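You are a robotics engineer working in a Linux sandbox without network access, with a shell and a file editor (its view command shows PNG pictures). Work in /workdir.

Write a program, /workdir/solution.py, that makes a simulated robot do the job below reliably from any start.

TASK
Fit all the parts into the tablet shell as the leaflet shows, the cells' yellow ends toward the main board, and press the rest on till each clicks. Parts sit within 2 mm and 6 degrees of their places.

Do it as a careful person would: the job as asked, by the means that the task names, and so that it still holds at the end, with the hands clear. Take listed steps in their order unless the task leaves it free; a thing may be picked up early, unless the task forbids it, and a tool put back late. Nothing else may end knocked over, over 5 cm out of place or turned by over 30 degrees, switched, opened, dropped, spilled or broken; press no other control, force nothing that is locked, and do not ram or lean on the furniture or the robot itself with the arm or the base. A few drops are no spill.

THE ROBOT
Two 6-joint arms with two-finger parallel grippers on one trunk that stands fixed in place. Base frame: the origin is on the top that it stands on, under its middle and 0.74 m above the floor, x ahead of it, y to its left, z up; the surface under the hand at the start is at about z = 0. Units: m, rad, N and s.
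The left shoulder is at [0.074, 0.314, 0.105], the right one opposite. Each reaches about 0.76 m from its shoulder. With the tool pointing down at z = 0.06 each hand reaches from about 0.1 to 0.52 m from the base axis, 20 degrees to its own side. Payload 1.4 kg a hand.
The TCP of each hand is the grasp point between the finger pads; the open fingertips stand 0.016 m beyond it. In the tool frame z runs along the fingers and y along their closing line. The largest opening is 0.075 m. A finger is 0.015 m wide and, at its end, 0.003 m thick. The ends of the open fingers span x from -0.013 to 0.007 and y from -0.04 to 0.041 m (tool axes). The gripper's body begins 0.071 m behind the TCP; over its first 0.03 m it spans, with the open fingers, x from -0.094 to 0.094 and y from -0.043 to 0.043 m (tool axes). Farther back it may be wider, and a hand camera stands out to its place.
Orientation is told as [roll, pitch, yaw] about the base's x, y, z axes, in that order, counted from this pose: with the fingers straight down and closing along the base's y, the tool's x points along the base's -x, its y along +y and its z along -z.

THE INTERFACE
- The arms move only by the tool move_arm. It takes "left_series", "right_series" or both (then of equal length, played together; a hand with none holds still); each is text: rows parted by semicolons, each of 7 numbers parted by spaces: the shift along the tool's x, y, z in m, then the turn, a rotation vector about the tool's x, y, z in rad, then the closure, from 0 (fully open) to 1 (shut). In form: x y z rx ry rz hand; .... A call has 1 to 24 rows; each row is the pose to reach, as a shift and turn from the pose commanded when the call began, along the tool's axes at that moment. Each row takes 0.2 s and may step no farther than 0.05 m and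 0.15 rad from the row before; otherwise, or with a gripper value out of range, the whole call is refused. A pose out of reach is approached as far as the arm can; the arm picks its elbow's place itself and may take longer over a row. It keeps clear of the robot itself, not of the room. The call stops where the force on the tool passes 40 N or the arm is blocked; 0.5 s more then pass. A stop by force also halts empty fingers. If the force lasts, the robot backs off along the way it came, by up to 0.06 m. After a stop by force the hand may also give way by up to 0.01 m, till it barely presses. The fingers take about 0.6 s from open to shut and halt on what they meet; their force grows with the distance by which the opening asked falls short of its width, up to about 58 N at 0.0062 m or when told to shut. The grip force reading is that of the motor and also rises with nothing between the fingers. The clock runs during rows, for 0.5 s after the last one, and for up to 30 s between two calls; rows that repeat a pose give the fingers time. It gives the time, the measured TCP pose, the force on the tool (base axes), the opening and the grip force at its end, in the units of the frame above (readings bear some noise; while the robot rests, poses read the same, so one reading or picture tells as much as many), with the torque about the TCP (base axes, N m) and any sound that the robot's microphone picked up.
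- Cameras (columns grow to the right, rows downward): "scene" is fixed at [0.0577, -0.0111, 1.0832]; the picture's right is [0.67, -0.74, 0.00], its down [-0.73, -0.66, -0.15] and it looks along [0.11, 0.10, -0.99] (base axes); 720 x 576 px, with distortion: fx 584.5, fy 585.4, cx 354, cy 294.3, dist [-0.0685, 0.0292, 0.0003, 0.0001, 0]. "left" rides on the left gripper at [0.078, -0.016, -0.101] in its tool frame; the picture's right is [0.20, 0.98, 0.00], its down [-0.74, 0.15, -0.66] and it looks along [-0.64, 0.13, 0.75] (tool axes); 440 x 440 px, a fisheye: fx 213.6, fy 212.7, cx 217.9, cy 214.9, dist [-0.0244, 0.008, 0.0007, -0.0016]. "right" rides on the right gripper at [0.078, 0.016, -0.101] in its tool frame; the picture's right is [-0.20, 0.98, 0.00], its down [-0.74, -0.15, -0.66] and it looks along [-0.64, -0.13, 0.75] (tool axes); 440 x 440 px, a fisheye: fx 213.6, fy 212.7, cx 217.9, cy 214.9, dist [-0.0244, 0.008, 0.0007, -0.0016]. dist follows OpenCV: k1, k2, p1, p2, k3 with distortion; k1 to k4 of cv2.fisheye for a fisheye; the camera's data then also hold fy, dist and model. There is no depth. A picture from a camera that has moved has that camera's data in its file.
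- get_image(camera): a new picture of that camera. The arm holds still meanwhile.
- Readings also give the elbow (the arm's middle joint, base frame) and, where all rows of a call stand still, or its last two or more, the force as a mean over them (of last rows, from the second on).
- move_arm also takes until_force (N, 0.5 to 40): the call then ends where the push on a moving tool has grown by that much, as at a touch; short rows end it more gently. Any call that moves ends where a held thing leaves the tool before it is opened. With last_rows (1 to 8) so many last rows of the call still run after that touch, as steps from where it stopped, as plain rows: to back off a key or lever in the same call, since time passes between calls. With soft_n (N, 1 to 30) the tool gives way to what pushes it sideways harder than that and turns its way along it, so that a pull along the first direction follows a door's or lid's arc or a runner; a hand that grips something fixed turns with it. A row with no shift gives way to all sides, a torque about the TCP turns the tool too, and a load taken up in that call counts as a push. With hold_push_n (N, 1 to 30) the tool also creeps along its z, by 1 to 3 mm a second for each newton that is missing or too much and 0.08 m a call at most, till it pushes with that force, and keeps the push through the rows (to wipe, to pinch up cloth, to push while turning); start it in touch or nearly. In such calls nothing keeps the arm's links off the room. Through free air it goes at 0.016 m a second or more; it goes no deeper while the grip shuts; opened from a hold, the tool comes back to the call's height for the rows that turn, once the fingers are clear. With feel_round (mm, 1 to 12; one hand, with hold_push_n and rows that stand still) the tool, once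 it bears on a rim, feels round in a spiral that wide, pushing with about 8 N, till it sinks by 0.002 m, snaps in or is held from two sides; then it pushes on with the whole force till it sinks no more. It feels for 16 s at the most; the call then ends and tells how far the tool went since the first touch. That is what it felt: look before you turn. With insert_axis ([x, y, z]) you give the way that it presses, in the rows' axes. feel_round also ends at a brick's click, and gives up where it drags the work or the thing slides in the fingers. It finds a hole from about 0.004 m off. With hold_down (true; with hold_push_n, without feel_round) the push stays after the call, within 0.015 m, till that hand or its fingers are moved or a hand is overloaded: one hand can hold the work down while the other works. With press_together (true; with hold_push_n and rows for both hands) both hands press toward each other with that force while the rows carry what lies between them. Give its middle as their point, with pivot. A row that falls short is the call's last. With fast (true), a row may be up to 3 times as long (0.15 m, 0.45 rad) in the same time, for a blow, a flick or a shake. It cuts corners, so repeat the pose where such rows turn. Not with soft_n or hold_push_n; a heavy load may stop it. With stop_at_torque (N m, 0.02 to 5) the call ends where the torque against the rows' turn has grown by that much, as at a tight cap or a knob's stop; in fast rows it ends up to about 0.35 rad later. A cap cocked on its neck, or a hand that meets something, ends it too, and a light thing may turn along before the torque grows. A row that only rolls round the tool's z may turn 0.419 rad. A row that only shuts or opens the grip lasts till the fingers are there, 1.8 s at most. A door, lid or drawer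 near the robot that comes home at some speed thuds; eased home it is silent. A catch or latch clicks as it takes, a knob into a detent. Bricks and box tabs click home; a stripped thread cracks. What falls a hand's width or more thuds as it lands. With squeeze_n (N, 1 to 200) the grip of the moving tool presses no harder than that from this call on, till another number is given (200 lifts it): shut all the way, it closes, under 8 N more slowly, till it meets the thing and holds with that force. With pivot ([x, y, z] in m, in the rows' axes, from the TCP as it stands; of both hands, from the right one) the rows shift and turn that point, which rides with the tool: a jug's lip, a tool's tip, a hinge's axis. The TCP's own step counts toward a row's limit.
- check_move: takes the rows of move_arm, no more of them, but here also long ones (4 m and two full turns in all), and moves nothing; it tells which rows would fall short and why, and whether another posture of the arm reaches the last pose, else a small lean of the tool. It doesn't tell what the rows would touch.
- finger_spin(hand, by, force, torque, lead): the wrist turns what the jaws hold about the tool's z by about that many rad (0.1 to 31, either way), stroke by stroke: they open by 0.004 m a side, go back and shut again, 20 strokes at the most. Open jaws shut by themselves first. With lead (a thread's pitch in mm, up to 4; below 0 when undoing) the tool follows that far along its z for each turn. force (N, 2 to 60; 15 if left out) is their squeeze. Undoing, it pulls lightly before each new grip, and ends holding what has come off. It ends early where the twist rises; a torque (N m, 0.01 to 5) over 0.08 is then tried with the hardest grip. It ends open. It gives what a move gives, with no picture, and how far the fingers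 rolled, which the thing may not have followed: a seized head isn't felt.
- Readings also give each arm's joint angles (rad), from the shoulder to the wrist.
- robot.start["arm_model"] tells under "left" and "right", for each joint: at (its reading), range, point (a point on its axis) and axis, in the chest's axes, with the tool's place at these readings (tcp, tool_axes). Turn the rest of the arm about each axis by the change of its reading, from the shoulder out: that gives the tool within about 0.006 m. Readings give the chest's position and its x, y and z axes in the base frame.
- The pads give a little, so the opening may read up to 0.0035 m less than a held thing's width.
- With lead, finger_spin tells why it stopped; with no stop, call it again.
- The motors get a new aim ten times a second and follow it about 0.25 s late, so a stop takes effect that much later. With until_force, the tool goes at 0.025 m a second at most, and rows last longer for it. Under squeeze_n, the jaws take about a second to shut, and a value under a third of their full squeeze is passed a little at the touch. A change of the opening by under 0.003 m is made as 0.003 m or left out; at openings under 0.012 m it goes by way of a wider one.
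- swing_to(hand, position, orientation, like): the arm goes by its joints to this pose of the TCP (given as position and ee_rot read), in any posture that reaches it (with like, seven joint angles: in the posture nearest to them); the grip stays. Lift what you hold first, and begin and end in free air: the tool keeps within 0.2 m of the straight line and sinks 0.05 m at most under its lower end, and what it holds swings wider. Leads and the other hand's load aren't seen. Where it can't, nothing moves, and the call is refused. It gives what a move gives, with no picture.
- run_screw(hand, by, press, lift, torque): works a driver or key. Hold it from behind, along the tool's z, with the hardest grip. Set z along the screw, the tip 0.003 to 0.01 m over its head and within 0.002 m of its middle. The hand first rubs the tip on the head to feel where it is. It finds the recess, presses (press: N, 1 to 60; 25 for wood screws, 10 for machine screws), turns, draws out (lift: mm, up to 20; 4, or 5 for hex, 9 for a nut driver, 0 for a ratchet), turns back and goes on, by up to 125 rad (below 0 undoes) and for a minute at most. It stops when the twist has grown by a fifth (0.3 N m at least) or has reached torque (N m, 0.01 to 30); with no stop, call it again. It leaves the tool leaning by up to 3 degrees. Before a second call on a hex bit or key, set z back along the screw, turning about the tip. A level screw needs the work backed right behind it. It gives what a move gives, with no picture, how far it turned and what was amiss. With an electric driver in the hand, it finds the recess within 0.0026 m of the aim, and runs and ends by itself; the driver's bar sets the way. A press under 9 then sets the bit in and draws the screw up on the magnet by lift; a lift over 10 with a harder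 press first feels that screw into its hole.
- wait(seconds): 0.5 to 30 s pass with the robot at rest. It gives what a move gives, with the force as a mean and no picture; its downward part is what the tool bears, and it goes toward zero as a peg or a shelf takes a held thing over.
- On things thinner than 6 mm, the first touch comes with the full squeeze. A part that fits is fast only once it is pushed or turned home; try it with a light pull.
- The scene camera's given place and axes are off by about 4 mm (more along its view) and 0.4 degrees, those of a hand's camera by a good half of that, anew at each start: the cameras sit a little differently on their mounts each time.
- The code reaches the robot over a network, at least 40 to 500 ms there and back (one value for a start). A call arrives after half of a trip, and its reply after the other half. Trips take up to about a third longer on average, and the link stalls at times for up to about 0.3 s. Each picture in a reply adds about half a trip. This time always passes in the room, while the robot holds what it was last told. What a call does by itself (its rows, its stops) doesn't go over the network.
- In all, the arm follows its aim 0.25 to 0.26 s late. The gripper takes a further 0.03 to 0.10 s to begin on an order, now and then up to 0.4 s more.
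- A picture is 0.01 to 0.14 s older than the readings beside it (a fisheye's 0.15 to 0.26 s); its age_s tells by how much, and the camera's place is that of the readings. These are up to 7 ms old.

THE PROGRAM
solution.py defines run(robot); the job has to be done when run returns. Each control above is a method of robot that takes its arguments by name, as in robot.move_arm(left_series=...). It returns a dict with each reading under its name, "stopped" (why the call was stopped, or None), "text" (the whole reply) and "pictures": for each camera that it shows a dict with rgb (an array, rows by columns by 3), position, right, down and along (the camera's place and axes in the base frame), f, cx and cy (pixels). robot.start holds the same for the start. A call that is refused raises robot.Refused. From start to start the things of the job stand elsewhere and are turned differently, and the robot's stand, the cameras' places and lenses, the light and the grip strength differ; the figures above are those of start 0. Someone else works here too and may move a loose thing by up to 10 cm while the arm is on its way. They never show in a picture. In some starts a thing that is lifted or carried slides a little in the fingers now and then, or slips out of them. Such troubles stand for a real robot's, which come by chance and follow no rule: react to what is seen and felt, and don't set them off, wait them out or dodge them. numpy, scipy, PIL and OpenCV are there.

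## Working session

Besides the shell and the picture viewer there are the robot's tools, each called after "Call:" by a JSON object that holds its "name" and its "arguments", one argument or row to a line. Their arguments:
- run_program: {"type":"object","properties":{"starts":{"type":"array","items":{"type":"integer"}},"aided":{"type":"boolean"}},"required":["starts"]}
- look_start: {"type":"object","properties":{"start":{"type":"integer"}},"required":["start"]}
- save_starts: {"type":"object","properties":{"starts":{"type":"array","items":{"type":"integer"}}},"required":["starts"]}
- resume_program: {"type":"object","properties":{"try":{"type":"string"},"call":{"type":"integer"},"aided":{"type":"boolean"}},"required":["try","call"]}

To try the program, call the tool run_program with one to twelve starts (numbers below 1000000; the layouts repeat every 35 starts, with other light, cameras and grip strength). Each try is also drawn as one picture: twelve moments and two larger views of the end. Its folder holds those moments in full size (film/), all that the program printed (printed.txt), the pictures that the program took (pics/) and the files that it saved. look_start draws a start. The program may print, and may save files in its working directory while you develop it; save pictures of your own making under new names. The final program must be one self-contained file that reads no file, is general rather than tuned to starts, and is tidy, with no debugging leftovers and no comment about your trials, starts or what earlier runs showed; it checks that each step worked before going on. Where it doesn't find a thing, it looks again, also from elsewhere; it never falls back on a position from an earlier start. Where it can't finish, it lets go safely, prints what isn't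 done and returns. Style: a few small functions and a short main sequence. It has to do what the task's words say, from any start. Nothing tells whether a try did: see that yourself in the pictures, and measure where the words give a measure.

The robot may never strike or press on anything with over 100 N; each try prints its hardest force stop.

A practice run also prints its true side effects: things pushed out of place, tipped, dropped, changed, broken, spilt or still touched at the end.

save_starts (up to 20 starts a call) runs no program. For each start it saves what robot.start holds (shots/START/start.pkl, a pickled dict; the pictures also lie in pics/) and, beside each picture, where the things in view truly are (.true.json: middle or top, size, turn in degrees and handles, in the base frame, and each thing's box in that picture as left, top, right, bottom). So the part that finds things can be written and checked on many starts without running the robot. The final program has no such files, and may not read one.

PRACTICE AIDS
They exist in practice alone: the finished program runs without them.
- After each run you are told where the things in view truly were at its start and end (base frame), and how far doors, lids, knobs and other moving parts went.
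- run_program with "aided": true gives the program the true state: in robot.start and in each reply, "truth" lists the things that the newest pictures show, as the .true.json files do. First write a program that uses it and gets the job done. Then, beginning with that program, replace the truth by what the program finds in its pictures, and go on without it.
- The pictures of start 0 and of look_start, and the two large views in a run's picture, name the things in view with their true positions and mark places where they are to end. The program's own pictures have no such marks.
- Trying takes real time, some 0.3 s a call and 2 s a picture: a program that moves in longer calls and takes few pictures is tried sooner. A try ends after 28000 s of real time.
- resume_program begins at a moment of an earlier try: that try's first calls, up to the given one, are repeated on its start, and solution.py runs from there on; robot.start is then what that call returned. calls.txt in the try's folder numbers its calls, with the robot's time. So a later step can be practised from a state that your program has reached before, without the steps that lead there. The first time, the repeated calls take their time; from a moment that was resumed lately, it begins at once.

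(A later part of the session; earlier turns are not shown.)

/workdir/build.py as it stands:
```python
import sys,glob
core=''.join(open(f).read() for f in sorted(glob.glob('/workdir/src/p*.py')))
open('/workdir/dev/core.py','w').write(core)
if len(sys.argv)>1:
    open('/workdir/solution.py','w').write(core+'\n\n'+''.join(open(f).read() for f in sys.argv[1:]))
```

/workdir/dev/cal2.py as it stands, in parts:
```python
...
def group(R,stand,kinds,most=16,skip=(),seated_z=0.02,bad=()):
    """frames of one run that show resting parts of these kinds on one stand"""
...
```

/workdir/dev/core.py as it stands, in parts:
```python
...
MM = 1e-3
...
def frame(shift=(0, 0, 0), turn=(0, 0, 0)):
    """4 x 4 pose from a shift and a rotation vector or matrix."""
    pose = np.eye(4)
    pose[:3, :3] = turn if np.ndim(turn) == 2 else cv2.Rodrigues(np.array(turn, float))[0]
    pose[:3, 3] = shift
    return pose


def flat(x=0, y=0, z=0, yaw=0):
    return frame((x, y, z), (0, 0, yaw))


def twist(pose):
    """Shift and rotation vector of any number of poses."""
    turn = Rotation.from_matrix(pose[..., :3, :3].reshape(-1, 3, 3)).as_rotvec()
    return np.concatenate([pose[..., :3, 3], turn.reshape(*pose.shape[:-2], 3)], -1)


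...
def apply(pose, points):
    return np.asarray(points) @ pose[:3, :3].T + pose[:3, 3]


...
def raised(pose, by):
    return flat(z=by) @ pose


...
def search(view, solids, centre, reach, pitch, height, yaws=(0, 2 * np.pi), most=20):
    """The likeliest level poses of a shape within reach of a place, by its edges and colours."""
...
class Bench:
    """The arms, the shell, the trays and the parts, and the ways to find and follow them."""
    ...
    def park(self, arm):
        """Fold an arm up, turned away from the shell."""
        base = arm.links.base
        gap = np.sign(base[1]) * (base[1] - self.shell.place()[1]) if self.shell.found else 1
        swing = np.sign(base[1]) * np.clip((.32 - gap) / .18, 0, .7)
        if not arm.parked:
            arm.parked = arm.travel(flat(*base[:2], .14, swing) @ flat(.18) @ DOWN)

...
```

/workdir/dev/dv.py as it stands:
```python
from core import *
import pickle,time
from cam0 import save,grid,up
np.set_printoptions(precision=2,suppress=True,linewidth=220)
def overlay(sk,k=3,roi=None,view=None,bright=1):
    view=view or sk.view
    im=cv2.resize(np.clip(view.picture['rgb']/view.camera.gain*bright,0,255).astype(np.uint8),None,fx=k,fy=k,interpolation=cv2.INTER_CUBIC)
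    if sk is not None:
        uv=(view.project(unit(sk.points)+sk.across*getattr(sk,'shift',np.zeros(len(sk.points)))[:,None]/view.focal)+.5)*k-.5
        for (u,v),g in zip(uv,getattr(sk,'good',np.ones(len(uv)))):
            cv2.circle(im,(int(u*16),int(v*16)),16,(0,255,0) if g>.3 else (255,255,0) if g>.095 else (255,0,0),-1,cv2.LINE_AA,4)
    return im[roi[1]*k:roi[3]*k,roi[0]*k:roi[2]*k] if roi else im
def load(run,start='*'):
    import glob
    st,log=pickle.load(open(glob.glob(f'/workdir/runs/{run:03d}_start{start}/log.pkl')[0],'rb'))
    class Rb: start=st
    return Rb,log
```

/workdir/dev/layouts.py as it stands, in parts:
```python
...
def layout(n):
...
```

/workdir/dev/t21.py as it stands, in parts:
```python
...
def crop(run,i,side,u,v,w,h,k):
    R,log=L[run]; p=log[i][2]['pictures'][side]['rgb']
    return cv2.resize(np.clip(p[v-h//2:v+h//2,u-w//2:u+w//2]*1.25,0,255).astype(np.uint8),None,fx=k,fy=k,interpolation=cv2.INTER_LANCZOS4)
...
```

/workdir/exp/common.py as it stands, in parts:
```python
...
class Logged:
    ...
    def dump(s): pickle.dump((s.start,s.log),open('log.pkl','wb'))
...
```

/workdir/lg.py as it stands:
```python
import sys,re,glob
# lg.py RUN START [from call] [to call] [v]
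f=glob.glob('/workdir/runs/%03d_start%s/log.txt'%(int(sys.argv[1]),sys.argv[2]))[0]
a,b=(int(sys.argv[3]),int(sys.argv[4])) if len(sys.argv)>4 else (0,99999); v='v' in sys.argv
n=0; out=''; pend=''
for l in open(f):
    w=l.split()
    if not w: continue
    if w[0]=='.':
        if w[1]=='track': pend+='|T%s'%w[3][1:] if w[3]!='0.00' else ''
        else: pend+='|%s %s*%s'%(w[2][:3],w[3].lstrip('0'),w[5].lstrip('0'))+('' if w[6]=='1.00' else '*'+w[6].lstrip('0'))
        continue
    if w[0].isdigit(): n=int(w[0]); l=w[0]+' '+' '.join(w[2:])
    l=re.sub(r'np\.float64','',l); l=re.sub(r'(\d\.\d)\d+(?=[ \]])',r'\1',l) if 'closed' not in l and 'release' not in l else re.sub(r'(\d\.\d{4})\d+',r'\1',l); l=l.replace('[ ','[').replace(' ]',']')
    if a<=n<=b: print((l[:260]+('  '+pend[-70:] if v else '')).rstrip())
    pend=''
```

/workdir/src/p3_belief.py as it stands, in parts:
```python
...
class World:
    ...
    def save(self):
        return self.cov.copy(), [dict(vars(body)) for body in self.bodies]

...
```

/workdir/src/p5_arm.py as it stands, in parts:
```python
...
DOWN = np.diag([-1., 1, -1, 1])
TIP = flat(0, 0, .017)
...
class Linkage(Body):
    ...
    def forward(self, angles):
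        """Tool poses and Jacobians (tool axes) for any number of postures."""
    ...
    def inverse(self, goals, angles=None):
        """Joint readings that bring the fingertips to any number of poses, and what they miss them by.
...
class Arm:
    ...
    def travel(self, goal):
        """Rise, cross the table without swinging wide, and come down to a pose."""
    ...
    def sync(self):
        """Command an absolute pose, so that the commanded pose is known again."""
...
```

```bash
cd /workdir; python3 - <<'E'
import pickle,glob
d=pickle.load(open('runs/004_start1/log.pkl','rb'))
for x in d[:3]:
    print(str(x)[:900]); print()
E
cat runs/004_start1/printed.txt | head -30 | cut -c1-400;  python3 lg.py 15 36 297 999 | cut -c1-220 | head -70
```

```text
{'stopped': None, 'text': 'taken', 'taken': '', 'truth': [{'name': 'battery cell', 'centre': [0.285, 0.42, 0.006], 'size': [0.055, 0.066, 0.005], 'yaw': -137.0, 'tilt': 4, 'foot_top_z': [0.0, 0.011]}, {'name': 'battery cell', 'centre': [0.139, -0.042, 0.002], 'size': [0.055, 0.066, 0.005], 'yaw': 135.0, 'tilt': 0, 'foot_top_z': [0.0, 0.005]}, {'name': 'main board', 'centre': [0.17, -0.222, 0.002], 'size': [0.104, 0.032, 0.003], 'yaw': -104.0, 'tilt': 0, 'foot_top_z': [0.0, 0.003]}, {'name': 'short ribbon', 'centre': [0.262, -0.29, 0.013], 'size': [0.012, 0.03, 0.002], 'yaw': -88.0, 'tilt': 0, 'foot_top_z': [0.012, 0.014]}, {'name': 'short ribbon', 'centre': [0.264, -0.334, 0.013], 'size': [0.012, 0.03, 0.002], 'yaw': -88.0, 'tilt': 0, 'foot_top_z': [0.012, 0.014]}, {'name': 'speaker box', 'centre': [0.32, 0.311, 0.015], 'size': [0.02, 0.034, 0.006], 'yaw': -90.0, 'tilt': 0, 'foot_top_z':

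{'stopped': None, 'text': 'taken', 'taken': '', 'truth': [{'name': 'battery cell', 'centre': [0.285, 0.42, 0.006], 'size': [0.055, 0.066, 0.005], 'yaw': -137.0, 'tilt': 4, 'foot_top_z': [0.0, 0.011]}, {'name': 'battery cell', 'centre': [0.139, -0.042, 0.002], 'size': [0.055, 0.066, 0.005], 'yaw': 135.0, 'tilt': 0, 'foot_top_z': [0.0, 0.005]}, {'name': 'main board', 'centre': [0.17, -0.222, 0.002], 'size': [0.104, 0.032, 0.003], 'yaw': -104.0, 'tilt': 0, 'foot_top_z': [0.0, 0.003]}, {'name': 'short ribbon', 'centre': [0.262, -0.29, 0.013], 'size': [0.012, 0.03, 0.002], 'yaw': -88.0, 'tilt': 0, 'foot_top_z': [0.012, 0.014]}, {'name': 'short ribbon', 'centre': [0.264, -0.334, 0.013], 'size': [0.012, 0.03, 0.002], 'yaw': -88.0, 'tilt': 0, 'foot_top_z': [0.012, 0.014]}, {'name': 'speaker box', 'centre': [0.32, 0.311, 0.015], 'size': [0.02, 0.034, 0.006], 'yaw': -90.0, 'tilt': 0, 'foot_top_z':

{'stopped': None, 'text': 'taken', 'taken': '', 'truth': [{'name': 'battery cell', 'centre': [0.285, 0.42, 0.006], 'size': [0.055, 0.066, 0.005], 'yaw': -137.0, 'tilt': 4, 'foot_top_z': [0.0, 0.011]}, {'name': 'battery cell', 'centre': [0.139, -0.042, 0.002], 'size': [0.055, 0.066, 0.005], 'yaw': 135.0, 'tilt': 0, 'foot_top_z': [0.0, 0.005]}, {'name': 'main board', 'centre': [0.17, -0.222, 0.002], 'size': [0.104, 0.032, 0.003], 'yaw': -104.0, 'tilt': 0, 'foot_top_z': [0.0, 0.003]}, {'name': 'short ribbon', 'centre': [0.262, -0.29, 0.013], 'size': [0.012, 0.03, 0.002], 'yaw': -88.0, 'tilt': 0, 'foot_top_z': [0.012, 0.014]}, {'name': 'short ribbon', 'centre': [0.264, -0.334, 0.013], 'size': [0.012, 0.03, 0.002], 'yaw': -88.0, 'tilt': 0, 'foot_top_z': [0.012, 0.014]}, {'name': 'speaker box', 'centre': [0.32, 0.311, 0.015], 'size': [0.02, 0.034, 0.006], 'yaw': -90.0, 'tilt': 0, 'foot_top_z':

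/workdir/runs/004_start1 ['.link', 'solution.py', 'printed.txt', 'pics'] 2
['Refused', 'start']
[{'name': 'battery cell', 'centre': [0.285, 0.42, 0.006], 'size': [0.055, 0.066, 0.005], 'yaw': -137.0, 'tilt': 4, 'foot_top_z': [0.0, 0.011]}, {'name': 'battery cell', 'centre': [0.139, -0.042, 0.002], 'size': [0.055, 0.066, 0.005], 'yaw': 135.0, 'tilt': 0, 'foot_top_z': [0.0, 0.005]}, {'name': 'main board', 'centre': [0.17, -0.222, 0.002], 'size': [0.104, 0.032, 0.003], 'yaw': -104.0, 'tilt': 0,
0.5707881450653076 t: 1.1
left_position: [0.4182, 0.2954, 0.1504]
left_ee_rot: [-0.007, -0.093, 0.002]
left_contact_force: [-2.2, -0.2, -2.1]
left_wrist_torque: [0.0, -0.29, 0.0]
left_grip_width: 0.0749
left_grasp_force: 0.0
left_joint angles: [0.009, 0.442, 0.0, 1.171, 1.438, 1.566, 0.01]
left_elbow: [0.1929, 0.2991, 0.344]
left hand out of reach, approached as far as the arm can: row 2 (row 2: joint 4 at its end (1 is at the shoulder); short by 0.014 m and 0.0 rad)
right_position: [0.3996, -0.2958, 0.1274]
right_ee_rot: [0.005, 0.016, 0.0]
right_contact_force: [-0.8, 0.1, 0.3]
right_wrist_torque: [0.01, 0.0, -0.03]
right_grip_width: 0.0749
right_grasp_force: 0.0
right_joint angles: [0.009, 0.457, 0.0, 1.257, 1.445, 1.566, 0.009]
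right_elbow: [0.196, -0.2991, 0.3422]
left joints allow a turn about the tool's z of: [2.094, -2.094]
chest position: [0.0, -0.0, 0.1049]
chest axes: [[1.0, 0.0, 0.0], [0.0, 1.0, 0.0], [0.0, 0.0, 1.0]] ['stopped', 'text', 't', 'left_position', 'left_ee_rot', 'left_contact_force', 'left_wrist_torque', 'left_grip_width', 'left_grasp_force', 'left_joint angles', 'left_elbow', 'left hand out of reach, approached as far as the arm can', 'right_position', 'right_ee_rot', 'right_contact_force', 'right_wrist_torque', 'right_grip_width', 'ri
0.19544744491577148 {'stopped': None, 'text': 'left hand would fall short: row 1, 2 (row 1: joint 4 at its end (1 is at the shoulder); short by 0.029 m and 0.0 rad; no clear posture reaches the last pose from here)', 'left hand would fall short': 'row 1, 2 (row 1: joint 4 at its end (1 is at the shoulder); short by 0.029 m and 0.0 rad; no clear posture reaches the last pose from here)', 'truth': [
swing [0.3, 0.05, 0.12] [0, 0, 0] 0.7598779201507568 t: 2.8
left_position: [0.3006, 0.0484, 0.1171]
left_ee_rot: [-0.002, 0.012, -0.003]
left_contact_force: [1.0, -1.3, -0.2]
left_wrist_torque: [-0.05, -0.01, 0.03]
297 miss [-0.5 -0.2 0.0 3.6 1.7 5.1] 0.94
298 closed 0.0335 [-0.59 0. 0.02] plan z 1.5 [0.3 -0.3 1.8]
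301 in hand [-0.24 0.15 -1.23 5.77 -0.2 -0.4] release 0.0033 0.76
303 miss [-1.3 0.1 -0.6 5.1 -1.5 -0.1] 0.68
305 miss [0.1 -0.9 -0.5 -0. -1.0 -3.3] 0.79
307 miss [0.3 -0.0 -0.5 0.3 0.5 -5.0] 0.79
307 drop [0.3 -0.0 2.7 0.3 0.5 -5.0]
310 laid [-0.9 -0.1 0.5 -4.7 2.4 8.2]
315 miss [0.2 -0.2 0.8 2.2 0.0 -0.0] 0.83
316 press (0, 0) 13 [-1.2 0.8 14.1] [] None
317 press (0, 0) 22 [-2.5 0.8 20.] [] None
318 press (0, 0) 30 [-4.7 2. 28.5] [] None
319 press (0, 0) 30 [-4.5 2.3 29.7] [] None
327 miss [0.6 -0.1 -0.3 2.9 -1.8 0.7] 0.82
328 press (0, 0) 13 [-1.8 0.4 13.2] [] None
329 press (0, 0) 22 [-2.1 1. 20.7] [] None
330 press (0, 0) 30 [-3.5 1.5 28.2] [] None
331 press (0, 0) 30 [-3.3 1.8 30.5] [] None
334 PART speaker 2
334 plan 1.3 left [0. 0. 0. 0. 0. 0.] ((0.0), (0.0)) [-99. -48. 18.]
339 miss [0.2 -0.6 -0.2 3.5 5.4 6.2] 0.82
341 miss [0.2 -0.9 1.4 3.7 1.8 3.6] 0.72
343 miss [0.0 -0.8 -1.9 3.8 -3.0 0.2] 0.75
344 closed 0.0331 [0. 0. -1.93] plan z 1.8 [-1.1 0.5 -0.1]
347 in hand [0.12 -0. -3.83 -3.44 21.47 0.06] release 0.0033 0.79
349 miss [0.9 0.8 0.9 -1.3 1.5 -2.7] 0.74
351 miss [-0.0 -0.1 -0.2 1.2 -0.1 -0.0] 0.88
351 drop [-0.0 -0.1 3.0 1.2 -0.1 -0.0]
354 laid [0.2 -0.1 1.1 -2.1 -2.5 5.3]
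359 miss [-0.2 0.8 -0.9 -3.6 -0.5 0.3] 0.88
360 press (0, 0) 13 [-1. -0.2 13.6] [] None
361 press (0, 0) 22 [-3.5 1.3 21.2] ['snap'] None
365 DONE speaker [0.3 -0. 0.0 -0.0 0.3 0.6]
365 PART speaker 0
365 plan 1.2 left [0. 0. 0. 0. 0. 1.5] ((1.0), (0.0)) [-99. 48. 18.]
370 miss [-0.6 0.5 -0.8 -0.7 -0.8 -5.4] 0.96
372 miss [0.0 0.9 -0.7 -1. -1.7 1.2] 0.89
373 closed 0.0195 [0. 0.03 -0.73] plan z 1.5 [-0.3 -0.6 0.8]
376 in hand [0.52 0.12 -1.98 0.8 1.01 -1570.89] release 0.0033 0.86
377 ! move_arm ['stopped in row 2 (left hand): the held thing left the tool; the commanded pose is now the measured one']
378 ! swing_to ['stopped (left hand): the held thing left the tool; the commanded pose is now the measured one']
380 shifted [-0.7 -0.0 -3.0 -5.1 -6.9 -12.1]
380 miss [0.1 -0.3 -1.1 -7.7 -7.1 -11.4] 0.70
382 PART speaker 1
386 found speaker score 0.5 [482.5 556.2 3.9] -86.76199988986363
386 plan 2.3 left [0. 0. 0. 0. 0. 0.] ((0.0), (0.0)) [-99. 48. 18.]
388 PART speaker 2
389 ! move_arm ['stops so far: 1, the hardest at 75 N', 'stopped in row 2 (left hand): the force on the tool passed its limit at 75 N (the readings are from after the stop); the commanded pose is now the measured one']
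390 ! swing_to ['stops so far: 1, the hardest at 75 N']
391 found speaker score 0.6 [571.9 590.6 7.0] 0.48614115153317594
392 ! move_arm ['stops so far: 1, the hardest at 75 N']
392 END cpu 60.454758451
```

```bash
cd /workdir; cat > exp/reach.py <<'E'
import pickle
def note(*a): pass
def record(*a): pass
def run(robot):
    bench=Bench(robot); out=[]; rng=np.random.default_rng(int(abs(robot.start['left_position'][0])*1e4))
    for arm in bench.arms: arm.sync()
    bench.park(bench.arms[0]); arm=bench.arms[1]; L=arm.links
    arm.travel(flat(.3,-.2,.15,.4)@DOWN)
    while len(out)<1300:
        if rng.random()<.55:
            a=rng.uniform(-1.6,2.2); p=L.base[:2]+rng.uniform(.07,.22)*np.array([np.cos(a),np.sin(a)])
        else: p=rng.uniform([-.02,-.2],[.2,.2])
        pose=flat(*p,rng.choice([0,.02,.06]),rng.uniform(-np.pi,np.pi))@frame(turn=(0,rng.choice([0,0,rng.uniform(-.55,.3)]),0))@DOWN
        q,miss=L.inverse(pose)
        if norm(miss[:3])>MM or norm(miss[3:])>.01: continue
        hi=L.inverse(raised(pose,.08),q)[0]
        path=np.array([arm.aim+(hi-arm.aim)*s for s in np.linspace(.125,1,8)]+[q])
        rows=twist(TIP@inv(L.forward(arm.aim)[0])@L.forward(path)[0]@inv(TIP))
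        try: r=robot.check_move(right_series=';'.join(' '.join('%.6f'%v for v in (*s,.5)) for s in rows))['text']
        except robot.Refused as e: r='refused '+str(e)
        out.append((pose,q,r))
    pickle.dump((robot.start['arm_model'],out),open('reach.pkl','wb'))
E
python3 build.py exp/reach.py; cd dev; python3 layouts.py | head -40
```

```text
(no output)
```

Call:
{"name": "run_program", "arguments": {
  "starts": [1,36]
}}

```text
start 1: the program ran to its end; ended at 363 s after 1304 calls; force stops 0; side effects: none; picture: runs/016_start1/film.png
truly, at the start (base frame, m): battery cell middle [0.285, 0.42, 0.006], turned -137.0 degrees; battery cell middle [0.139, -0.042, 0.002], turned 135.0 degrees; main board middle [0.17, -0.222, 0.002], turned -104.0 degrees; short ribbon middle [0.262, -0.29, 0.013], turned -88.0 degrees; short ribbon middle [0.264, -0.334, 0.013], turned -88.0 degrees; speaker box middle [0.32, 0.311, 0.015], turned -90.0 degrees; speaker box middle [0.32, 0.267, 0.015], turned -90.0 degrees; speaker box middle [0.32, 0.223, 0.015], turned -90.0 degrees; speaker box middle [0.32, 0.179, 0.015], turned -90.0 degrees; large camera middle [0.25, 0.245, 0.015], turned -90.0 degrees; small camera middle [0.25, 0.195, 0.015], turned -90.0 degrees; vibration motor middle [0.25, 0.295, 0.014], turned -90.0 degrees; charging board middle [0.259, -0.224, 0.014], turned 92.0 degrees; long ribbon middle [0.399, -0.332, 0.013], turned -88.0 degrees; long shield can middle [0.329, -0.274, 0.013], turned -88.0 degrees; short shield can middle [0.327, -0.214, 0.013], turned -88.0 degrees
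truly, at the end (base frame, m): battery cell middle [0.285, 0.42, 0.006], turned -137.0 degrees; battery cell middle [0.139, -0.042, 0.002], turned 135.0 degrees; main board middle [0.17, -0.222, 0.002], turned -104.0 degrees; short ribbon middle [0.262, -0.29, 0.013], turned -88.0 degrees; short ribbon middle [0.264, -0.334, 0.013], turned -88.0 degrees; speaker box middle [0.32, 0.311, 0.015], turned -90.0 degrees; speaker box middle [0.32, 0.267, 0.015], turned -90.0 degrees; speaker box middle [0.32, 0.223, 0.015], turned -90.0 degrees; speaker box middle [0.32, 0.179, 0.015], turned -90.0 degrees; large camera middle [0.25, 0.245, 0.015], turned -90.0 degrees; small camera middle [0.25, 0.195, 0.015], turned -90.0 degrees; vibration motor middle [0.25, 0.295, 0.014], turned -90.0 degrees; charging board middle [0.259, -0.224, 0.014], turned 92.0 degrees; long ribbon middle [0.399, -0.332, 0.013], turned -88.0 degrees; long shield can middle [0.329, -0.274, 0.013], turned -88.0 degrees; short shield can middle [0.327, -0.214, 0.013], turned -88.0 degrees

start 36: the program ran to its end; ended at 317 s after 1304 calls; force stops 0; side effects: none; picture: runs/016_start36/film.png
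truly, at the start (base frame, m): battery cell middle [0.285, 0.42, 0.006], turned -137.0 degrees; battery cell middle [0.139, -0.042, 0.002], turned 135.0 degrees; main board middle [0.17, -0.222, 0.002], turned -104.0 degrees; short ribbon middle [0.262, -0.29, 0.013], turned -88.0 degrees; short ribbon middle [0.264, -0.334, 0.013], turned -88.0 degrees; speaker box middle [0.32, 0.311, 0.015], turned -90.0 degrees; speaker box middle [0.32, 0.267, 0.015], turned -90.0 degrees; speaker box middle [0.32, 0.223, 0.015], turned -90.0 degrees; speaker box middle [0.32, 0.179, 0.015], turned -90.0 degrees; large camera middle [0.25, 0.245, 0.015], turned -90.0 degrees; small camera middle [0.25, 0.195, 0.015], turned -90.0 degrees; vibration motor middle [0.25, 0.295, 0.014], turned -90.0 degrees; charging board middle [0.259, -0.224, 0.014], turned 92.0 degrees; long ribbon middle [0.399, -0.332, 0.013], turned -88.0 degrees; long shield can middle [0.329, -0.274, 0.013], turned -88.0 degrees; short shield can middle [0.327, -0.214, 0.013], turned -88.0 degrees
truly, at the end (base frame, m): battery cell middle [0.285, 0.42, 0.006], turned -137.0 degrees; battery cell middle [0.139, -0.042, 0.002], turned 135.0 degrees; main board middle [0.17, -0.222, 0.002], turned -104.0 degrees; short ribbon middle [0.262, -0.29, 0.013], turned -88.0 degrees; short ribbon middle [0.264, -0.334, 0.013], turned -88.0 degrees; speaker box middle [0.32, 0.311, 0.015], turned -90.0 degrees; speaker box middle [0.32, 0.267, 0.015], turned -90.0 degrees; speaker box middle [0.32, 0.223, 0.015], turned -90.0 degrees; speaker box middle [0.32, 0.179, 0.015], turned -90.0 degrees; large camera middle [0.25, 0.245, 0.015], turned -90.0 degrees; small camera middle [0.25, 0.195, 0.015], turned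 -90.0 degrees; vibration motor middle [0.25, 0.295, 0.014], turned -90.0 degrees; charging board middle [0.259, -0.224, 0.014], turned 92.0 degrees; long ribbon middle [0.399, -0.332, 0.013], turned -88.0 degrees; long shield can middle [0.329, -0.274, 0.013], turned -88.0 degrees; short shield can middle [0.327, -0.214, 0.013], turned -88.0 degrees
```

```bash
cd /workdir/dev; cat > t40.py <<'E'
import pickle,re,collections,numpy as np
from core import *
from PIL import Image,ImageDraw
rows=[]
for s in (1,36):
    m,out=pickle.load(open(f'../runs/016_start{s}/reach.pkl','rb')); rows+=out
print(collections.Counter(re.sub(r'[\d.,]+ ?','',r)[:150] for _,_,r in rows).most_common(12))
E
python3 t40.py
```

```text
[('every row is in reach', 1332), ("right hand would fall short: row (row : the arm would meet the robot's body; short by m and rad; no clear posture reaches the last pose from here)", 608), ("right hand would fall short: row (row : the arm would meet the robot's body; short by m and rad; no clear posture reaches the last pose from here; it ", 493), ("right hand would fall short: row (row : the arm would meet the robot's body; short by m and rad; another posture of the arm reaches the last pose)", 35), ('right hand would fall short: row (row : joint at its end (is at the shoulder); short by m and rad; no clear posture reaches the last pose from here)', 32), ('right hand would fall short: row (row : the arm would meet the other arm; short by m and rad; no clear posture reaches the last pose from here; it doe', 29), ('right hand would fall short: row (row : joint at its end (is at the shoulder); short by m and rad; no clear posture reaches the last pose from here; i', 26), ('right hand would fall short: row (row : joint at its end (is at the shoulder); short by m and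 rad; another posture of the arm reaches the last pose)', 24), ('right hand would fall short: row (row : the arm would meet the other arm; short by m and rad; no clear posture reaches the last pose from here)', 18), ('right hand would fall short: row (row : the arm would meet the other arm; short by m and rad; another posture of the arm reaches the last pose)', 3)]
```

```bash
cd /workdir/dev; cat >> t40.py <<'E'
print([r for _,_,r in rows if '; it ' in r][:2])
def first(r):
    m=re.search(r'\(row (\d+)',r); return int(m.group(1)) if m else 99
def lastbad(r):
    m=re.search(r'short: row ([\d, ]+)',r); return bool(m) and '9' in m.group(1)
print(collections.Counter((first(r),lastbad(r)) for _,_,r in rows))
im=Image.new('RGB',(1400,700),'white'); d=ImageDraw.Draw(im)
for k in range(2):
  for P,q,r in rows:
    p=P[:3,3] if k==0 else (P@[0,0,-.15,1])[:3]
    c='green' if r.startswith('every') else 'red' if 'body' in r and lastbad(r) else 'blue' if 'other arm' in r else 'orange'
    u,v=700*k+250-p[1]*800,450-p[0]*1000*.8
    d.ellipse([u-2,v-2,u+2,v+2],fill=c)
  for x,y in((0,0),(.074,-.314),(.0577,-.011)):
    u,v=700*k+250-y*800,450-x*800; d.line([u-6,v,u+6,v],fill='black'); d.line([u,v-6,u,v+6],fill='black')
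im.crop((0,150,1400,600)).save('../v/a.png')
E
rm -f ../v/a.png; python3 t40.py | tail -2
```

```text
["right hand would fall short: row 7, 8, 9 (row 7: the arm would meet the robot's body; short by 0.013 m and 0.052 rad; no clear posture reaches the last pose from here; it does with the tool turned by [0.175, 0.192, 0.0] rad about the base axes)", "right hand would fall short: row 9 (row 9: the arm would meet the robot's body; short by 0.018 m and 0.052 rad; no clear posture reaches the last pose from here; it does with the tool turned by [-0.122, -0.227, 0.0] rad about the base axes)"]
Counter({(99, False): 1332, (9, True): 670, (8, True): 393, (7, True): 182, (6, True): 16, (8, False): 5, (6, False): 1, (7, False): 1})
```

View /workdir/v/a.png

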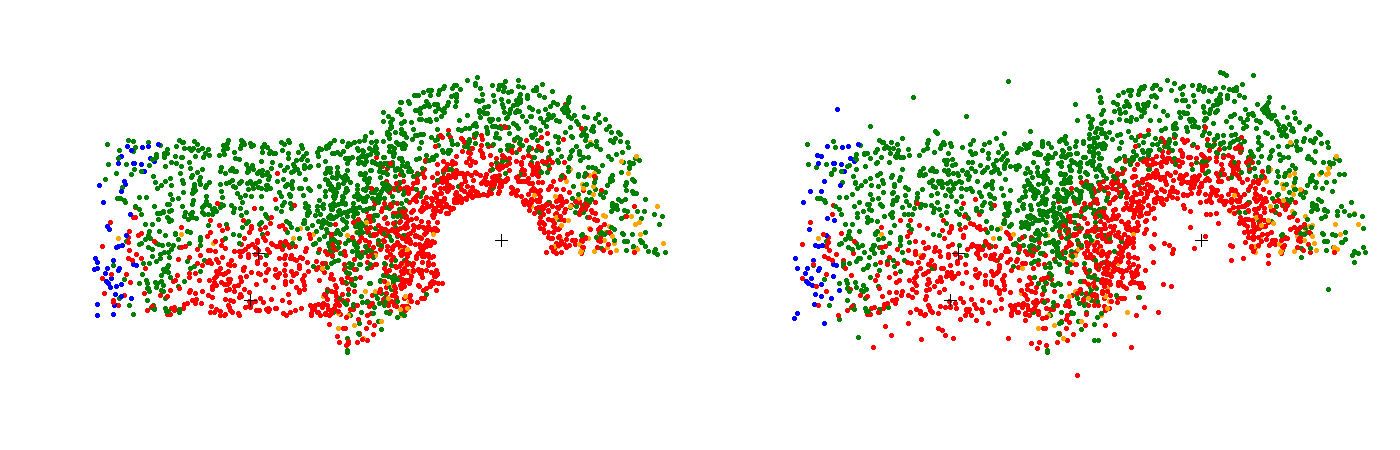

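```bash
cd /workdir/dev; cat > t41.py <<'E'
import pickle,re,collections,numpy as np
from core import *
from scipy.optimize import minimize
np.set_printoptions(precision=3,suppress=True,linewidth=200)
rows=[]
for s in (1,36):
    m,out=pickle.load(open(f'../runs/016_start{s}/reach.pkl','rb')); rows+=out
rows=[x for x in rows if x[2].startswith('every') or ('body' in x[2] and re.search(r'short: row [\d, ]*9',x[2]))]
P=np.array([x[0] for x in rows]); bad=np.array(['body' in x[2] for x in rows])
def margin(v):
    H=np.array([(v[0],v[12],v[1],1),(v[13],v[2],v[3],1),(v[13],-v[2],v[3],1),(v[4],0,v[5],1)]); r=np.array([0,v[6],v[6],v[7]])
    h=np.swapaxes(P@H.T,1,2)
    a=norm(h[...,:2]-(.074,-.314),axis=-1)-r-v[8]; b=norm(h[...,:2]-(v[9],v[10]),axis=-1)-r-v[11]
    return np.minimum(a,b).min(1)
v0=np.array([.08,-.12,.06,-.1,-.06,-.22,0,0,.08,0,0,.08,0,0])
f=lambda v,s:np.logaddexp(0,margin(v)*np.where(bad,1,-1)/s).sum()
v=v0
for s in (.01,.004): v=minimize(f,v,args=(s,),method='Powell').x
print(v); M=margin(v)
for t in np.arange(-.03,.04,.005): k=(M>=t)&(M<t+.005); print('%.3f'%t,k.sum(),bad[k].sum())
print('bad beyond',[(np.round(p[:3,3],2).tolist(),round(m,3)) for p,m,b in zip(P,M,bad) if b and m>.015][:12])
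E
python3 t41.py
```

```text
[ 0.076 -0.144  0.061 -0.055 -0.056 -0.13   0.015  0.058  0.07  -0.042  0.006  0.062  0.016 -0.012]
-0.030 91 85
-0.025 98 79
-0.020 100 79
-0.015 82 54
-0.010 109 59
-0.005 86 48
0.000 83 29
0.005 110 30
0.010 91 27
0.015 84 24
0.020 104 16
0.025 96 17
0.030 76 6
0.035 93 5
0.040 82 0
bad beyond [([0.06, 0.15, 0.02], np.float64(0.061)), ([0.09, -0.14, 0.02], np.float64(0.031)), ([0.16, -0.17, 0.0], np.float64(0.018)), ([0.03, 0.15, 0.0], np.float64(0.026)), ([-0.01, 0.16, 0.0], np.float64(0.026)), ([0.08, 0.15, 0.0], np.float64(0.087)), ([0.12, -0.16, 0.0], np.float64(0.018)), ([0.04, -0.16, 0.0], np.float64(0.016)), ([0.05, -0.15, 0.0], np.float64(0.019)), ([0.11, -0.19, 0.0], np.float64(0.017)), ([0.03, 0.18, 0.02], np.float64(0.05)), ([0.09, -0.15, 0.02], np.float64(0.022))]
```

```bash
cd /workdir/dev; cat layouts.py | head -30; cat rl.py | head -50; cat ov.py
```

```text
from dv import *
import json,glob
exec(open('/workdir/exp/lab.py').read().split('class Lab')[0])
NAMES={'battery cell':'cell','main board':'board','short ribbon':'shortrib','speaker box':'speaker','large camera':'large','small camera':'small','vibration motor':'motor','charging board':'charger','long ribbon':'longrib','long shield can':'longcan','short shield can':'shortcan','copper heat spreader':'spreader'}
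def truth(n):
    T={}
    for f in glob.glob(f'/workdir/shots/{n%35}/pics/*.true.json'):
        for t in json.load(open(f))['things']:
            if t['name'] in NAMES: T[(NAMES[t['name']],tuple(t['centre']))]=t
    return T
def layout(n):
    n%=35; T=truth(n); F=pickle.load(open('/workdir/dev/found.pkl','rb'))[n]
    sh=F['shell'][0][1]; y={2:-.16,23:.09,28:-.01,29:-.11,30:.09}
    L=dict(shell=flat(*((.312,y[n]) if n in y else sh[:2,3]),0,-np.pi/2))
    for name,keys in (('trayL',('large','small','motor')),('trayR',('longcan','shortcan','spreader','longrib'))):
        for k,x,y,a in stands()[name]:
            t=[t for (kk,_),t in T.items() if kk==k and k in keys and t['tilt']==0]
            if t: L[name]=flat(*t[0]['centre'][:2],0,np.radians(t[0]['yaw']))@flat(-x*MM,-y*MM); break
    L['loose']=[(k,flat(*t['centre'][:2],t['centre'][2]-.002,np.radians(t['yaw'])),t['tilt']) for (k,_),t in T.items() if k in('cell','board')]
    return L
from dv import *
import core,glob,json
core.note=print; core.record=lambda *a:0
class Run:
    def __init__(s,run,start):
        s.dir=glob.glob(f'/workdir/runs/{run:03d}_start{start}')[0]; s.calls,s.fits=pickle.load(open(s.dir+'/log.pkl','rb'))
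        s.by={}
        for f in s.fits: s.by[f[1].get('call',0)]=f
    def rgb(s,call):
        if not hasattr(s,'files'): s.files=dict(zip([i+1 for i,c in enumerate(s.calls) if c[0]=='get_image'],sorted(glob.glob(s.dir+'/pics/*.png'),key=lambda f:int(f.split('/')[-1].split('_')[0]))[3:]))
        return cv2.imread(s.files[call])[...,::-1].copy()
    def truth(s,call): return s.calls[call-1][2].get('truth')
    def case(s,call,shapes=None,f=None):
        """world with camera fixed and each body free at its logged pose"""
        what,pic,gain,cam,name,a,bodies=f or s.by[call]; w=World(); C=Camera(w,None,cam,[0]*6); C.gain=gain; B=[]; k=-1
        for n,slot,pose,parent,local in bodies:
            b=Body(w,None,pose,[0]*6,finger_shape(k) if n=='finger' else (shapes or SHAPES)[n]); b.name=b.kind=n; b.was=parent; b.id=slot; B.append(b)
            if n=='finger': k=1
        return w,View({**pic,'rgb':s.rgb(call)},C),B,name
def wire(v,B,wanted,k=4,pad=14,bright=1,draw=True,size=None):
    sk=Sketch(v,B); sk.trace(wanted); sk.compare(2,.25); sk.pull(np.zeros(len(sk.points)),.5)
    uv=v.project(np.concatenate([apply(inv(v.camera.pose())@b.pose(),np.concatenate([s.corners for s in b.solids])) for b in wanted]))
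    lo=np.maximum(0,uv.min(0)-pad).astype(int); hi=np.minimum(np.array(v.free.shape[::-1]),uv.max(0)+pad).astype(int)
    if size: k=max(1,int(size/max(hi-lo)))
    return overlay(sk if draw else None,k,(*lo,*hi),v,bright)
from rl import *
import sys
# ov.py RUN START calls [name] [size] [raw]
R=Run(int(sys.argv[1]),sys.argv[2]); ims=[]; size=int(sys.argv[5]) if len(sys.argv)>5 else 400
for c in eval(sys.argv[3]):
    c=max(k for k in R.by if k<=c); w,v,B,name=R.case(c); name=sys.argv[4] if len(sys.argv)>4 and sys.argv[4]!='-' else name
    T=[b for b in B if b.name==name]; eye=v.camera.pose(); T=[min(T,key=lambda b:norm(b.pose()[:3,3]-apply(eye,[0,.03,.12])))]
    for d in ((0,1) if 'raw' in sys.argv else (1,)): ims.append(wire(v,B,T,size=size,draw=d))
save('a',grid(ims,min(len(ims),max(1,1300//size))))
```

```bash
cd /workdir/dev; cat > t42.py <<'E'
from layouts import *
from PIL import Image
rows=[]
for n in range(35):
    L=layout(n); S=inv(L['shell'])
    for k,p,t in L['loose']: rows.append((n,k,*apply(S,p[:3,3])[:2],*p[:2,3],t))
    if n in (0,1,5): print({k:np.round(apply(S,L[k][:3,3])[:2],3).tolist() for k in L if k.startswith('tray')})
A=np.array([r[2:] for r in rows]); print(A.min(0),A.max(0))
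far=sorted(rows,key=lambda r:r[2])[:14]; print([(r[0],r[1][0],round(r[2],2),round(r[3],2)) for r in far])
far=sorted(rows,key=lambda r:-r[3])[:8]; print([(r[0],r[1][0],round(r[2],2),round(r[3],2)) for r in far])
print(sorted(round(min(norm(np.array(r[4:6])-(.074,s*.314)) for s in(-1,1)),3) for r in rows)[:10])
ims=[Image.open(f'../shots/{n}/pics/000_scene.png').crop((40,20,680,560)).resize((480,405)) for n in (far[0][0],sorted(rows,key=lambda r:r[2])[0][0],1)]
im=Image.new('RGB',(1440,405)); [im.paste(x,(480*i,0)) for i,x in enumerate(ims)]; im.save('../v/a.png')
E
rm -f ../v/a.png; python3 t42.py
```

```text
{'trayL': [-0.282, -0.061], 'trayR': [0.292, -0.01]}
{'trayL': [-0.255, 0.027], 'trayR': [0.259, 0.034]}
{'trayL': [-0.299, -0.057], 'trayR': [0.272, 0.043]}
[-0.46 -0.26 -0.04 -0.83  0.  ] [ 0.45  0.23  0.54  0.47 24.  ]
[(20, 'c', np.float64(-0.46), np.float64(-0.02)), (33, 'c', np.float64(-0.45), np.float64(-0.07)), (15, 'c', np.float64(-0.44), np.float64(-0.01)), (29, 'c', np.float64(-0.44), np.float64(-0.03)), (1, 'c', np.float64(-0.43), np.float64(-0.02)), (8, 'c', np.float64(-0.43), np.float64(-0.02)), (2, 'c', np.float64(-0.4), np.float64(0.22)), (6, 'c', np.float64(-0.4), np.float64(0.02)), (14, 'c', np.float64(-0.39), np.float64(0.0)), (32, 'c', np.float64(-0.39), np.float64(-0.18)), (11, 'c', np.float64(-0.39), np.float64(0.12)), (21, 'c', np.float64(-0.38), np.float64(0.09)), (0, 'c', np.float64(-0.38), np.float64(0.01)), (5, 'c', np.float64(-0.37), np.float64(0.07))]
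[(28, 'c', np.float64(-0.31), np.float64(0.23)), (2, 'c', np.float64(-0.4), np.float64(0.22)), (12, 'c', np.float64(-0.3), np.float64(0.21)), (3, 'c', np.float64(-0.34), np.float64(0.2)), (33, 'c', np.float64(-0.3), np.float64(0.18)), (25, 'c', np.float64(-0.3), np.float64(0.17)), (5, 'c', np.float64(-0.28), np.float64(0.17)), (32, 'c', np.float64(-0.31), np.float64(0.16))]
[np.float64(0.096), np.float64(0.112), np.float64(0.115), np.float64(0.119), np.float64(0.122), np.float64(0.123), np.float64(0.123), np.float64(0.129), np.float64(0.132), np.float64(0.132)]
```

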